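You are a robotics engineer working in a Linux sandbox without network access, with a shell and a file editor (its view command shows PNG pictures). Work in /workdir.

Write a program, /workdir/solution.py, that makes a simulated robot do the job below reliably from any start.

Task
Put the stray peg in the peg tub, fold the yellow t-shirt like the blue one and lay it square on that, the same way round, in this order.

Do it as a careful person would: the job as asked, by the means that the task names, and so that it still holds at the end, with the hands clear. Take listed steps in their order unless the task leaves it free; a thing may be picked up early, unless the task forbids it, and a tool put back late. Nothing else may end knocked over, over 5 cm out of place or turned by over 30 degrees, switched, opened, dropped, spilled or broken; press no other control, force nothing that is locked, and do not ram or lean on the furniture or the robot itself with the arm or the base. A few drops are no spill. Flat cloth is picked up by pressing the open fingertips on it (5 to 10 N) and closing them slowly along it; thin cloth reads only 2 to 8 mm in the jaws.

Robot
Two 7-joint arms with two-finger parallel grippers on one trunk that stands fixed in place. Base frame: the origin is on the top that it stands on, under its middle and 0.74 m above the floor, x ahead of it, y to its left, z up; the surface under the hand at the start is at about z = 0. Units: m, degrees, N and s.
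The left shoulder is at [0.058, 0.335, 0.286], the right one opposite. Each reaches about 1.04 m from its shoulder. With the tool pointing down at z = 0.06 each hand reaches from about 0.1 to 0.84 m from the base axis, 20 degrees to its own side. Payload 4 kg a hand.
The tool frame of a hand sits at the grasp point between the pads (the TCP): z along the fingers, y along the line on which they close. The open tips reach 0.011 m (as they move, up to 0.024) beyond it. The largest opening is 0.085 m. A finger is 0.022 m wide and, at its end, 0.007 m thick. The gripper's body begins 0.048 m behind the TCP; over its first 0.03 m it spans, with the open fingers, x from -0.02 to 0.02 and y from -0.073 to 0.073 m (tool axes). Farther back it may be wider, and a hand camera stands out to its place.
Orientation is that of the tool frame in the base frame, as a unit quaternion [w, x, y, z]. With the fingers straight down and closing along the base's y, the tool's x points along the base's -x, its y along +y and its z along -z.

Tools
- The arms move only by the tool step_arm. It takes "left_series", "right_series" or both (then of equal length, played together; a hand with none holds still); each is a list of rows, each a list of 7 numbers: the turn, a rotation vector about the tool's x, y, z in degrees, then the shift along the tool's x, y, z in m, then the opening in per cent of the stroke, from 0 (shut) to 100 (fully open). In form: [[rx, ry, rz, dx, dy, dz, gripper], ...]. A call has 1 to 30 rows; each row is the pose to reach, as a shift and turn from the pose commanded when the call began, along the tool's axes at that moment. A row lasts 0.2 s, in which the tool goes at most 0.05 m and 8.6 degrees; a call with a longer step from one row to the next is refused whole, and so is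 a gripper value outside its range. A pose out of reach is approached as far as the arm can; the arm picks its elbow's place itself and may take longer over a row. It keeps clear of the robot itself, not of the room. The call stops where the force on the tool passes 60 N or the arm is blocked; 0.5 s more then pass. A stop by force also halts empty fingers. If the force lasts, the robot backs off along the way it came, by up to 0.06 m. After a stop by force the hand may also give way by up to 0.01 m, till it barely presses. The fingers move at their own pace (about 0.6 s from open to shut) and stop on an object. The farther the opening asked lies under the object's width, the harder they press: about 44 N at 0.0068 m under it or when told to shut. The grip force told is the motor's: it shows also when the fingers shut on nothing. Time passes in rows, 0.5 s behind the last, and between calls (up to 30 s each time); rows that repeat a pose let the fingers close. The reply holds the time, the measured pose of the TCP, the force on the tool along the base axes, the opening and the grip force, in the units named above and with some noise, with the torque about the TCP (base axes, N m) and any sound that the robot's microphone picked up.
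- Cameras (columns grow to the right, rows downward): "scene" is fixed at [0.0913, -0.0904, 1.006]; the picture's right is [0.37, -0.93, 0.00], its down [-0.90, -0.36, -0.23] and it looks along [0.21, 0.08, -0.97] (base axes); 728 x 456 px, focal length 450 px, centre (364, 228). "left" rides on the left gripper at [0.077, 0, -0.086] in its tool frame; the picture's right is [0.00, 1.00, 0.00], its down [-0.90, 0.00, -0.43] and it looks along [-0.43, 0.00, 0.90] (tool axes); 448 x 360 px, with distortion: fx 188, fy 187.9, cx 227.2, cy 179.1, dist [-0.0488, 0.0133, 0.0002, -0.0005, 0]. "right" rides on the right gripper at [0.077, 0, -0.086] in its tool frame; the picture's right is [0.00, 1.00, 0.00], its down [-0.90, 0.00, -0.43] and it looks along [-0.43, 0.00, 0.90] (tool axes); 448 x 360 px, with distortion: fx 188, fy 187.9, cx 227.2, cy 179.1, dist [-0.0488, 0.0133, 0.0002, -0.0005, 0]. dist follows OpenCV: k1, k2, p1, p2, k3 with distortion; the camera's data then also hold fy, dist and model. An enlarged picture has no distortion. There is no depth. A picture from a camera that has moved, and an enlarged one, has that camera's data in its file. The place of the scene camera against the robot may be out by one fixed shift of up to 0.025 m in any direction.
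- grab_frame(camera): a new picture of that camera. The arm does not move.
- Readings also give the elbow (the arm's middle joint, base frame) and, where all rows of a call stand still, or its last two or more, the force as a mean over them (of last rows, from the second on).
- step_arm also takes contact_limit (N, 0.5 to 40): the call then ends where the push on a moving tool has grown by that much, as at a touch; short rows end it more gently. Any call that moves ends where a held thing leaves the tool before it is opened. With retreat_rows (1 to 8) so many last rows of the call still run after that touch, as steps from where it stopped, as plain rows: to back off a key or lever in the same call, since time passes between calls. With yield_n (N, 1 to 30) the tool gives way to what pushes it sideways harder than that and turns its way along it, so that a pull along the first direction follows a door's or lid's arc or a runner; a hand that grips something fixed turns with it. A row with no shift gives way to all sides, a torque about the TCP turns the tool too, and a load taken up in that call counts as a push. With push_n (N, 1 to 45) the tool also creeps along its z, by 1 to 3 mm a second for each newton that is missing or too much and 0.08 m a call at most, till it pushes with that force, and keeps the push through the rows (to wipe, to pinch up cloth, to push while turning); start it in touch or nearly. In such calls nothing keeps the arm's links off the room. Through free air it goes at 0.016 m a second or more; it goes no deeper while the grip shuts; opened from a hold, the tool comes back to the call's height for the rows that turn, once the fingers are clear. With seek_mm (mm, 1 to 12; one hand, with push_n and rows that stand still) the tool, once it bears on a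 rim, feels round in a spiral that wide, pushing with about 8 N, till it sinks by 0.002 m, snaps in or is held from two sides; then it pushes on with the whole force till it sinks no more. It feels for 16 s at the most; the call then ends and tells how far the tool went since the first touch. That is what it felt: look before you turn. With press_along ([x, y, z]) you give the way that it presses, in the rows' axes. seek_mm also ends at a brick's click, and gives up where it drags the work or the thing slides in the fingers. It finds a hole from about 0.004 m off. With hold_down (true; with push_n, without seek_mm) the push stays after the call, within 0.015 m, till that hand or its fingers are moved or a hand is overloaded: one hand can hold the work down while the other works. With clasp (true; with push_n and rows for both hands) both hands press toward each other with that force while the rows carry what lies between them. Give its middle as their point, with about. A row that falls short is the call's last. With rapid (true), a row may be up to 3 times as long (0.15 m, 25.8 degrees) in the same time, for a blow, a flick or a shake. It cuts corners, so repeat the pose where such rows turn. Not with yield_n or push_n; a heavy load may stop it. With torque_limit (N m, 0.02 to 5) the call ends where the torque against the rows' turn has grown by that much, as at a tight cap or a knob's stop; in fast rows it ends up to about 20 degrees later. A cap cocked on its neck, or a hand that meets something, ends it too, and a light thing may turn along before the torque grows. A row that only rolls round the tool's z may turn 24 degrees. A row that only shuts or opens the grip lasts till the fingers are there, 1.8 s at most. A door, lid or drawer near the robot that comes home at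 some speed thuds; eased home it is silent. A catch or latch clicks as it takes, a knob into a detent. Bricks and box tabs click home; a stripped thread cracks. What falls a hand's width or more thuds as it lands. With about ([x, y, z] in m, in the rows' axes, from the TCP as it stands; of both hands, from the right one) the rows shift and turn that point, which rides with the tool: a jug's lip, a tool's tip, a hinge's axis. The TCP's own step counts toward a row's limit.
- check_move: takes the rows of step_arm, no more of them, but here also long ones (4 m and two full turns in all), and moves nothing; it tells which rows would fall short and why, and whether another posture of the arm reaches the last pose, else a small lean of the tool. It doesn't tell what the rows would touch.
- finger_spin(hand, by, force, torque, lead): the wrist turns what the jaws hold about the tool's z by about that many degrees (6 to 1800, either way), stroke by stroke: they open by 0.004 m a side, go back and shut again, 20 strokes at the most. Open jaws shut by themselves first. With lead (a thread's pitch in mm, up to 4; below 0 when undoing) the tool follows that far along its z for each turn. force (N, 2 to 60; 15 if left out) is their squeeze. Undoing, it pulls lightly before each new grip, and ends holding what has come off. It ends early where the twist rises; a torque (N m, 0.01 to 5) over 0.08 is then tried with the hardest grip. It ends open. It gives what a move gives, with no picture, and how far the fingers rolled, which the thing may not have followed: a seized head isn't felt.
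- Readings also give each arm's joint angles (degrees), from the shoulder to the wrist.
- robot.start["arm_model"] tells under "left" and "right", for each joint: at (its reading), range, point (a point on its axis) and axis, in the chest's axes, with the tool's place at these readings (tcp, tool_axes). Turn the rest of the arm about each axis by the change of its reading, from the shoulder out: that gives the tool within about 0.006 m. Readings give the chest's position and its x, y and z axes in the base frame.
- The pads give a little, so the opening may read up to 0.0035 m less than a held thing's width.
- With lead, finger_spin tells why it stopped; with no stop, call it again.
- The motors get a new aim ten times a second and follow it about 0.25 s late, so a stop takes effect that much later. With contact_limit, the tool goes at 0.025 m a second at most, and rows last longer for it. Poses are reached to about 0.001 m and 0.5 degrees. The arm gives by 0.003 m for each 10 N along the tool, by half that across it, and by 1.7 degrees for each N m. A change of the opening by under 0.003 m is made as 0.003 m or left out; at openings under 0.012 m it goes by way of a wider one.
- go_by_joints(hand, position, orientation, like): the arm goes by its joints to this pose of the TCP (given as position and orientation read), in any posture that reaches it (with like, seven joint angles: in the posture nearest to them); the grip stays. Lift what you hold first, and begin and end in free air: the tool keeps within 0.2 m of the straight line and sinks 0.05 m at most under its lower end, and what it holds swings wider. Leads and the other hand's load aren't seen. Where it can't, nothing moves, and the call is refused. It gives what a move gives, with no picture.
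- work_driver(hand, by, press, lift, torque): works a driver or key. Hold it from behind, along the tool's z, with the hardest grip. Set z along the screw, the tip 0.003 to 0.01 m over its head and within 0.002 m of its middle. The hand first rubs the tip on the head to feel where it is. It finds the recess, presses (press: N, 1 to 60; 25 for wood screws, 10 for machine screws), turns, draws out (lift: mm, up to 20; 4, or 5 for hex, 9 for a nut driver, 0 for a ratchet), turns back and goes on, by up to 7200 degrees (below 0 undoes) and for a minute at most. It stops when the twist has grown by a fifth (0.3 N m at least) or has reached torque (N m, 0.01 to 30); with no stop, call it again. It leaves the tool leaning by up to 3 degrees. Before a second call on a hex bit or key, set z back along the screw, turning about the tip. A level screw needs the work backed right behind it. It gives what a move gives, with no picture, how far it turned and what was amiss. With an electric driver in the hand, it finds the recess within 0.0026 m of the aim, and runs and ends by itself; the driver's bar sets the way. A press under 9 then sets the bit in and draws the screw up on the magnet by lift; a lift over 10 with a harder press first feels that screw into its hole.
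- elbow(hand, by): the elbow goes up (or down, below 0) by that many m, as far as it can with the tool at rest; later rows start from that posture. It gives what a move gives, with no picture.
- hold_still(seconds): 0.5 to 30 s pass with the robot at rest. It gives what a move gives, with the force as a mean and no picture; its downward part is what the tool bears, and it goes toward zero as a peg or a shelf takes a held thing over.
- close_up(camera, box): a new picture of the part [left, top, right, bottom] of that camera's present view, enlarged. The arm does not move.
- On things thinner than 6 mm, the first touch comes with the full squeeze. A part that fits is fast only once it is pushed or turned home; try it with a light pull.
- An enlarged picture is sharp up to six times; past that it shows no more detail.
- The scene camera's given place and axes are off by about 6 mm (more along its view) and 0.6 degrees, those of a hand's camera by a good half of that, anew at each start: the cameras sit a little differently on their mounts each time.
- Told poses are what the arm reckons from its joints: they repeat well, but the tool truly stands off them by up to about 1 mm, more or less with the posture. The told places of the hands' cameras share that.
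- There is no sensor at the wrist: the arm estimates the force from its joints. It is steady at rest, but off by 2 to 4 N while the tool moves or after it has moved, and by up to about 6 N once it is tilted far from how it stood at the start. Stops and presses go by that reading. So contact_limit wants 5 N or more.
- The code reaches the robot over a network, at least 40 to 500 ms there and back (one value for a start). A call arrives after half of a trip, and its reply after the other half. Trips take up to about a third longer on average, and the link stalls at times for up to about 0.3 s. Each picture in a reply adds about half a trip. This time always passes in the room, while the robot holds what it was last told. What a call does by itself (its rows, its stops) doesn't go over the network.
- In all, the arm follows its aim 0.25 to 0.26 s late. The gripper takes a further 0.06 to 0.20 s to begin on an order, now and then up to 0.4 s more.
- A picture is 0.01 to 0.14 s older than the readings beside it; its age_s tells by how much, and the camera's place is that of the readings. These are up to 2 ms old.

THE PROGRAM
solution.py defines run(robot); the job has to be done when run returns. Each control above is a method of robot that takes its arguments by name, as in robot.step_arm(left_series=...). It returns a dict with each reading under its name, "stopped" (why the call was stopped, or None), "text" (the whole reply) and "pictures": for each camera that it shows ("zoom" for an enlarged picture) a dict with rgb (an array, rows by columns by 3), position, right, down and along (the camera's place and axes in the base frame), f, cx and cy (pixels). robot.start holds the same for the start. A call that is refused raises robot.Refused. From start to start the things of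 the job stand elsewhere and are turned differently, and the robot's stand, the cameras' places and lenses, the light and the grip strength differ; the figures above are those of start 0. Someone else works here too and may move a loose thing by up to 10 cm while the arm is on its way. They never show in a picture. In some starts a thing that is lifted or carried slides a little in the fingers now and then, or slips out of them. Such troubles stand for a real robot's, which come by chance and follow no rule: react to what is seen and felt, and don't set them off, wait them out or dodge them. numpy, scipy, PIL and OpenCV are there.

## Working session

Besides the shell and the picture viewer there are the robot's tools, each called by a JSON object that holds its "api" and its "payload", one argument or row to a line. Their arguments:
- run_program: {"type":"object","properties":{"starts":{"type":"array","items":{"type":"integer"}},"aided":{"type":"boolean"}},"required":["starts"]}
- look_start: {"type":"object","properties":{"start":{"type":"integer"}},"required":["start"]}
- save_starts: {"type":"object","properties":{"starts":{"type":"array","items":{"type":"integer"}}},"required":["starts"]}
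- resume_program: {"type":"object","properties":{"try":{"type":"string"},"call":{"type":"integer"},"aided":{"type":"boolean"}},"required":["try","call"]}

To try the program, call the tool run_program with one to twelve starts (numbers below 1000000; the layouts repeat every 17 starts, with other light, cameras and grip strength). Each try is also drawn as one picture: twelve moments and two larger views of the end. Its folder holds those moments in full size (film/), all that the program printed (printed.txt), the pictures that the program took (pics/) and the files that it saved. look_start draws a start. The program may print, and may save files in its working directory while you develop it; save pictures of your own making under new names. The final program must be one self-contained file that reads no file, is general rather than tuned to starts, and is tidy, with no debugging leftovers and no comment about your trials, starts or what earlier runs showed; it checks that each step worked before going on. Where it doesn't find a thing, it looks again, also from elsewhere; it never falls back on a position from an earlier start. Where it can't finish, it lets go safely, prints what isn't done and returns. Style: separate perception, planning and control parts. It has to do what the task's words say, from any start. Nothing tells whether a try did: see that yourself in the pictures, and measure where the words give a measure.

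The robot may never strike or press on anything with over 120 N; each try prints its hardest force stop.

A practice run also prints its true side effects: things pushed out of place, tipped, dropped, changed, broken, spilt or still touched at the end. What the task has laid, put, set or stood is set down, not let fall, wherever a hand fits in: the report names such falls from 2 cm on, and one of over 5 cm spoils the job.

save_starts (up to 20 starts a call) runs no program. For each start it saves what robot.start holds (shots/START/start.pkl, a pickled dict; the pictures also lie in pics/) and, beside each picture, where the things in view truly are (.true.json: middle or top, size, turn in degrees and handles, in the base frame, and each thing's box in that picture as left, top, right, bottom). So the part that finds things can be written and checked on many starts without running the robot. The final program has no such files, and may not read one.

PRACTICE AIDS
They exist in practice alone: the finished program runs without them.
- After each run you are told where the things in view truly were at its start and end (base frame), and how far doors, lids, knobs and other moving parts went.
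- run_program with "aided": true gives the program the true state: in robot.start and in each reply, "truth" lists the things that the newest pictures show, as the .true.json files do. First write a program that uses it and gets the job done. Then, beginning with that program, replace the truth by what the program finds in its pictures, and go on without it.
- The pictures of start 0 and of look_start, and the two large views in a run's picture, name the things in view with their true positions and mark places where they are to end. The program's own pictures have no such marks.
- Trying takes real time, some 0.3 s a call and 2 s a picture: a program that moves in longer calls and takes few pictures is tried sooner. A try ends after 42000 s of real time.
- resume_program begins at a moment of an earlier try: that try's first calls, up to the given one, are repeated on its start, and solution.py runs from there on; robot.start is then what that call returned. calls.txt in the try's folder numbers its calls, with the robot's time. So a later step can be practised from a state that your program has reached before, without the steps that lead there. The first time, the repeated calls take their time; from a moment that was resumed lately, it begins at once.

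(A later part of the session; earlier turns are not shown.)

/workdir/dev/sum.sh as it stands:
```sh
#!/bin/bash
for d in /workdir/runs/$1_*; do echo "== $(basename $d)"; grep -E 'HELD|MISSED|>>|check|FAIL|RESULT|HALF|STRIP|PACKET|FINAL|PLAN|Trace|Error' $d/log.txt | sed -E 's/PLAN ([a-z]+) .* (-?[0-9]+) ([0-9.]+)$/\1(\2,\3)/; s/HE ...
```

{"api": "run_program", "payload": {
  "starts": [82,83,84,85,86,87,88,89,92,94,96,97],
  "aided": true
}}

```text
start 82: the program ran to its end; ended at 356 s after 180 calls; force stops 0; side effects: none; picture: runs/044_start82/film.png
truly, at the start (base frame, m): stray peg middle [0.267, 0.062, 0.005], turned 72.0 degrees; peg tub top [0.454, -0.102, 0.004], turned 77.0 degrees; yellow t-shirt middle [0.401, 0.153, 0.022], its own corners (two of the hem, then the upper outer ends) [[0.446, 0.181, 0.005], [0.433, 0.165, 0.002], [0.344, 0.19, 0.001], [0.511, 0.116, 0.001]], the middle of its top edge [0.376, 0.093, 0.002], 23% lying open; peg tub middle [0.454, -0.102, 0.02], turned 77.0 degrees; folded blue t-shirt middle [0.306, 0.531, 0.031], turned 61.0 degrees; folded green t-shirt middle [0.313, 0.533, 0.01], turned 59.0 degrees
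truly, at the end (base frame, m): stray peg middle [0.452, -0.106, 0.009], turned 77.0 degrees; peg tub top [0.454, -0.102, 0.004], turned 77.0 degrees; yellow t-shirt middle [0.321, 0.522, 0.056], its own corners (two of the hem, then the upper outer ends) [[0.224, 0.517, 0.052], [0.277, 0.584, 0.057], [0.268, 0.506, 0.066], [0.3, 0.565, 0.059]], the middle of its top edge [0.232, 0.593, 0.043], 28% lying open

start 83: the program ran to its end; ended at 345 s after 175 calls; force stops 0; side effects: none; picture: runs/044_start83/film.png
truly, at the start (base frame, m): stray peg middle [0.281, -0.307, 0.005], turned 38.0 degrees; peg tub top [0.486, -0.406, 0.004], turned 90.0 degrees; yellow t-shirt middle [0.376, -0.072, 0.022], its own corners (two of the hem, then the upper outer ends) [[0.428, -0.071, 0.005], [0.408, -0.078, 0.002], [0.345, -0.012, 0.001], [0.451, -0.16, 0.001]], the middle of its top edge [0.323, -0.111, 0.002], 23% lying open; peg tub middle [0.486, -0.406, 0.02], turned 90.0 degrees; folded blue t-shirt middle [0.378, 0.251, 0.031], turned 123.0 degrees
truly, at the end (base frame, m): stray peg middle [0.484, -0.405, 0.009], turned 90.0 degrees; peg tub top [0.485, -0.406, 0.004], turned 90.0 degrees; yellow t-shirt middle [0.395, 0.259, 0.055], its own corners (two of the hem, then the upper outer ends) [[0.342, 0.168, 0.046], [0.289, 0.248, 0.048], [0.379, 0.213, 0.063], [0.354, 0.242, 0.065]], the middle of its top edge [0.307, 0.19, 0.043], 29% lying open

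start 84: the program ran to its end; ended at 426 s after 209 calls; force stops 0; side effects: none; picture: runs/044_start84/film.png
truly, at the start (base frame, m): stray peg middle [0.293, -0.005, 0.005], turned -109.0 degrees; peg tub top [0.39, -0.185, 0.004], turned 95.0 degrees; yellow t-shirt middle [0.357, 0.214, 0.022], its own corners (two of the hem, then the upper outer ends) [[0.408, 0.227, 0.005], [0.391, 0.216, 0.002], [0.313, 0.265, 0.001], [0.452, 0.148, 0.001]], the middle of its top edge [0.316, 0.163, 0.002], 23% lying open; peg tub middle [0.39, -0.185, 0.02], turned 95.0 degrees; folded blue t-shirt middle [0.394, 0.488, 0.031], turned 110.0 degrees; folded green t-shirt middle [0.392, 0.495, 0.01], turned 108.0 degrees
truly, at the end (base frame, m): stray peg middle [0.389, -0.183, 0.009], turned -84.0 degrees; peg tub top [0.39, -0.185, 0.004], turned 95.0 degrees; yellow t-shirt middle [0.415, 0.495, 0.056], its own corners (two of the hem, then the upper outer ends) [[0.354, 0.425, 0.052], [0.291, 0.511, 0.051], [0.374, 0.495, 0.052], [0.372, 0.468, 0.051]], the middle of its top edge [0.307, 0.452, 0.043], 28% lying open

start 85: the program ran to its end; ended at 337 s after 167 calls; force stops 0; side effects: none; picture: runs/044_start85/film.png
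truly, at the start (base frame, m): stray peg middle [0.174, -0.027, 0.005], turned 8.0 degrees; peg tub top [0.484, -0.132, 0.004], turned 73.0 degrees; yellow t-shirt middle [0.357, 0.125, 0.022], its own corners (two of the hem, then the upper outer ends) [[0.407, 0.113, 0.005], [0.387, 0.111, 0.002], [0.341, 0.191, 0.001], [0.409, 0.022, 0.001]], the middle of its top edge [0.296, 0.1, 0.002], 23% lying open; peg tub middle [0.484, -0.132, 0.02], turned 73.0 degrees; folded blue t-shirt middle [0.257, 0.454, 0.031], turned 88.0 degrees; folded green t-shirt middle [0.258, 0.465, 0.01], turned 86.0 degrees
truly, at the end (base frame, m): stray peg middle [0.475, -0.139, 0.009], turned 76.0 degrees; peg tub top [0.477, -0.139, 0.004], turned 75.0 degrees; yellow t-shirt middle [0.274, 0.454, 0.055], its own corners (two of the hem, then the upper outer ends) [[0.189, 0.41, 0.044], [0.195, 0.515, 0.046], [0.227, 0.432, 0.053], [0.227, 0.483, 0.047]], the middle of its top edge [0.154, 0.46, 0.043], 31% lying open

start 86: the program ran to its end; ended at 270 s after 162 calls; force stops 0; side effects: none; picture: runs/044_start86/film.png
truly, at the start (base frame, m): stray peg middle [0.318, -0.033, 0.005], turned -45.0 degrees; peg tub top [0.473, -0.133, 0.004], turned 80.0 degrees; yellow t-shirt middle [0.33, 0.151, 0.022], its own corners (two of the hem, then the upper outer ends) [[0.383, 0.151, 0.005], [0.363, 0.145, 0.002], [0.3, 0.211, 0.001], [0.406, 0.063, 0.001]], the middle of its top edge [0.278, 0.112, 0.002], 23% lying open; peg tub middle [0.473, -0.133, 0.02], turned 80.0 degrees; folded blue t-shirt middle [0.307, 0.48, 0.031], turned 62.0 degrees; folded green t-shirt middle [0.314, 0.482, 0.01], turned 60.0 degrees
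truly, at the end (base frame, m): stray peg middle [0.473, -0.127, 0.009], turned -99.0 degrees; peg tub top [0.473, -0.133, 0.004], turned 80.0 degrees; yellow t-shirt middle [0.322, 0.475, 0.057], its own corners (two of the hem, then the upper outer ends) [[0.227, 0.48, 0.046], [0.262, 0.554, 0.056], [0.27, 0.47, 0.062], [0.287, 0.512, 0.056]], the middle of its top edge [0.236, 0.533, 0.043], 27% lying open

start 87: the program ran to its end; ended at 317 s after 183 calls; force stops 0; side effects: none; picture: runs/044_start87/film.png
truly, at the start (base frame, m): stray peg middle [0.154, -0.113, 0.005], turned -50.0 degrees; peg tub top [0.451, -0.191, 0.004], turned 109.0 degrees; yellow t-shirt middle [0.387, 0.171, 0.022], its own corners (two of the hem, then the upper outer ends) [[0.439, 0.171, 0.005], [0.419, 0.165, 0.002], [0.356, 0.232, 0.001], [0.461, 0.083, 0.001]], the middle of its top edge [0.334, 0.132, 0.002], 22% lying open; peg tub middle [0.451, -0.191, 0.02], turned 109.0 degrees; folded blue t-shirt middle [0.283, 0.395, 0.031], turned 105.0 degrees; folded green t-shirt middle [0.281, 0.397, 0.01], turned 102.0 degrees
truly, at the end (base frame, m): stray peg middle [0.447, -0.178, 0.009], turned -72.0 degrees; peg tub top [0.451, -0.191, 0.004], turned 109.0 degrees; yellow t-shirt middle [0.305, 0.4, 0.056], its own corners (two of the hem, then the upper outer ends) [[0.244, 0.357, 0.051], [0.219, 0.437, 0.045], [0.258, 0.361, 0.07], [0.248, 0.372, 0.062]], the middle of its top edge [0.19, 0.366, 0.043], 30% lying open

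start 88: the program ran to its end; ended at 360 s after 159 calls; force stops 0; side effects: none; picture: runs/044_start88/film.png
truly, at the start (base frame, m): stray peg middle [0.191, -0.005, 0.005], turned -140.0 degrees; peg tub top [0.424, -0.143, 0.004], turned 62.0 degrees; yellow t-shirt middle [0.331, 0.186, 0.022], its own corners (two of the hem, then the upper outer ends) [[0.381, 0.199, 0.005], [0.364, 0.188, 0.002], [0.286, 0.238, 0.001], [0.425, 0.119, 0.001]], the middle of its top edge [0.289, 0.136, 0.002], 23% lying open; peg tub middle [0.424, -0.143, 0.02], turned 62.0 degrees; folded blue t-shirt middle [0.363, 0.488, 0.031], turned 84.0 degrees; folded green t-shirt middle [0.366, 0.501, 0.01], turned 82.0 degrees
truly, at the end (base frame, m): stray peg middle [0.426, -0.143, 0.009], turned -118.0 degrees; peg tub top [0.424, -0.143, 0.004], turned 62.0 degrees; yellow t-shirt middle [0.383, 0.488, 0.058], its own corners (two of the hem, then the upper outer ends) [[0.289, 0.46, 0.051], [0.32, 0.53, 0.049], [0.326, 0.491, 0.058], [0.338, 0.485, 0.052]], the middle of its top edge [0.268, 0.498, 0.043], 29% lying open

start 89: the program ran to its end; ended at 416 s after 246 calls; force stops 0; side effects: none; picture: runs/044_start89/film.png
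truly, at the start (base frame, m): stray peg middle [0.272, -0.082, 0.005], turned 164.0 degrees; peg tub top [0.491, -0.127, 0.004], turned 92.0 degrees; yellow t-shirt middle [0.312, 0.137, 0.022], its own corners (two of the hem, then the upper outer ends) [[0.364, 0.137, 0.005], [0.344, 0.131, 0.002], [0.283, 0.199, 0.001], [0.385, 0.048, 0.001]], the middle of its top edge [0.258, 0.1, 0.002], 23% lying open; peg tub middle [0.491, -0.127, 0.02], turned 92.0 degrees; folded blue t-shirt middle [0.266, 0.519, 0.031], turned 69.0 degrees; folded green t-shirt middle [0.272, 0.522, 0.01], turned 66.0 degrees
truly, at the end (base frame, m): stray peg middle [0.492, -0.133, 0.009], turned 92.0 degrees; peg tub top [0.491, -0.127, 0.004], turned 92.0 degrees; yellow t-shirt middle [0.39, 0.154, 0.003], its own corners (two of the hem, then the upper outer ends) [[0.233, -0.07, 0.013], [0.131, 0.221, 0.006], [0.427, 0.405, 0.009], [0.577, -0.031, 0.012]], the middle of its top edge [0.578, 0.226, 0.002], 98% lying open

start 92: the program ran to its end; ended at 620 s after 325 calls; force stops 0; side effects: none; picture: runs/044_start92/film.png
truly, at the start (base frame, m): stray peg middle [0.114, -0.088, 0.005], turned -159.0 degrees; peg tub top [0.327, -0.102, 0.004], turned 55.0 degrees; yellow t-shirt middle [0.331, 0.202, 0.022], its own corners (two of the hem, then the upper outer ends) [[0.382, 0.216, 0.005], [0.364, 0.204, 0.002], [0.286, 0.253, 0.001], [0.427, 0.137, 0.001]], the middle of its top edge [0.29, 0.151, 0.002], 23% lying open; peg tub middle [0.327, -0.102, 0.02], turned 55.0 degrees; folded blue t-shirt middle [0.312, 0.512, 0.031], turned 87.0 degrees; folded green t-shirt middle [0.314, 0.523, 0.01], turned 84.0 degrees
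truly, at the end (base frame, m): stray peg middle [0.33, -0.099, 0.009], turned -125.0 degrees; peg tub top [0.327, -0.102, 0.004], turned 55.0 degrees; yellow t-shirt middle [0.217, 0.203, 0.005], its own corners (two of the hem, then the upper outer ends) [[0.377, 0.393, 0.002], [0.408, 0.081, 0.002], [0.14, -0.048, 0.008], [0.17, 0.406, 0.019]], the middle of its top edge [0.267, 0.177, 0.011], 67% lying open

start 94: the program ran to its end; ended at 501 s after 227 calls; force stops 0; side effects: none; picture: runs/044_start94/film.png
truly, at the start (base frame, m): stray peg middle [0.228, -0.028, 0.005], turned 23.0 degrees; peg tub top [0.472, -0.079, 0.004], turned 55.0 degrees; yellow t-shirt middle [0.365, 0.179, 0.022], its own corners (two of the hem, then the upper outer ends) [[0.417, 0.178, 0.005], [0.397, 0.172, 0.002], [0.336, 0.24, 0.001], [0.438, 0.089, 0.001]], the middle of its top edge [0.311, 0.141, 0.002], 23% lying open; peg tub middle [0.472, -0.079, 0.02], turned 55.0 degrees
truly, at the end (base frame, m): stray peg middle [0.47, -0.086, 0.009], turned 53.0 degrees; peg tub top [0.472, -0.086, 0.004], turned 55.0 degrees; yellow t-shirt middle [0.316, 0.525, 0.054], its own corners (two of the hem, then the upper outer ends) [[0.231, 0.507, 0.052], [0.25, 0.6, 0.048], [0.244, 0.539, 0.053], [0.281, 0.551, 0.047]], the middle of its top edge [0.197, 0.544, 0.043], 31% lying open

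start 96: the program ran to its end; ended at 523 s after 252 calls; force stops 0; side effects: none; picture: runs/044_start96/film.png
truly, at the start (base frame, m): stray peg middle [0.104, -0.005, 0.005], turned -100.0 degrees; peg tub top [0.346, -0.098, 0.004], turned -102.0 degrees; yellow t-shirt middle [0.315, 0.165, 0.022], its own corners (two of the hem, then the upper outer ends) [[0.367, 0.159, 0.005], [0.347, 0.155, 0.002], [0.292, 0.229, 0.001], [0.381, 0.069, 0.001]], the middle of its top edge [0.259, 0.132, 0.002], 23% lying open; peg tub middle [0.346, -0.098, 0.02], turned -102.0 degrees; folded blue t-shirt middle [0.324, 0.46, 0.031], turned 118.0 degrees; folded green t-shirt middle [0.322, 0.471, 0.01], turned 116.0 degrees
truly, at the end (base frame, m): stray peg middle [0.302, -0.128, 0.009], turned -86.0 degrees; peg tub top [0.299, -0.139, 0.004], turned -80.0 degrees; yellow t-shirt middle [0.262, 0.095, 0.006], its own corners (two of the hem, then the upper outer ends) [[0.452, 0.284, 0.002], [0.457, 0.017, 0.002], [0.198, -0.141, 0.007], [0.183, 0.292, 0.003]], the middle of its top edge [0.191, 0.037, 0.006], 74% lying open

start 97: the program ran to its end; ended at 466 s after 258 calls; force stops 0; side effects: none; picture: runs/044_start97/film.png
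truly, at the start (base frame, m): stray peg middle [0.337, -0.089, 0.005], turned 159.0 degrees; peg tub top [0.538, -0.273, 0.004], turned 118.0 degrees; yellow t-shirt middle [0.424, 0.049, 0.022], its own corners (two of the hem, then the upper outer ends) [[0.476, 0.047, 0.005], [0.456, 0.041, 0.002], [0.395, 0.111, 0.001], [0.496, -0.042, 0.001]], the middle of its top edge [0.37, 0.012, 0.002], 23% lying open; peg tub middle [0.538, -0.273, 0.02], turned 118.0 degrees; folded blue t-shirt middle [0.44, 0.26, 0.031], turned 108.0 degrees; folded green t-shirt middle [0.438, 0.264, 0.01], turned 105.0 degrees
truly, at the end (base frame, m): stray peg middle [0.54, -0.276, 0.009], turned 119.0 degrees; peg tub top [0.538, -0.273, 0.004], turned 118.0 degrees; yellow t-shirt middle [0.454, 0.262, 0.055], its own corners (two of the hem, then the upper outer ends) [[0.372, 0.151, 0.052], [0.335, 0.286, 0.048], [0.414, 0.232, 0.052], [0.42, 0.269, 0.049]], the middle of its top edge [0.352, 0.236, 0.047], 29% lying open
```

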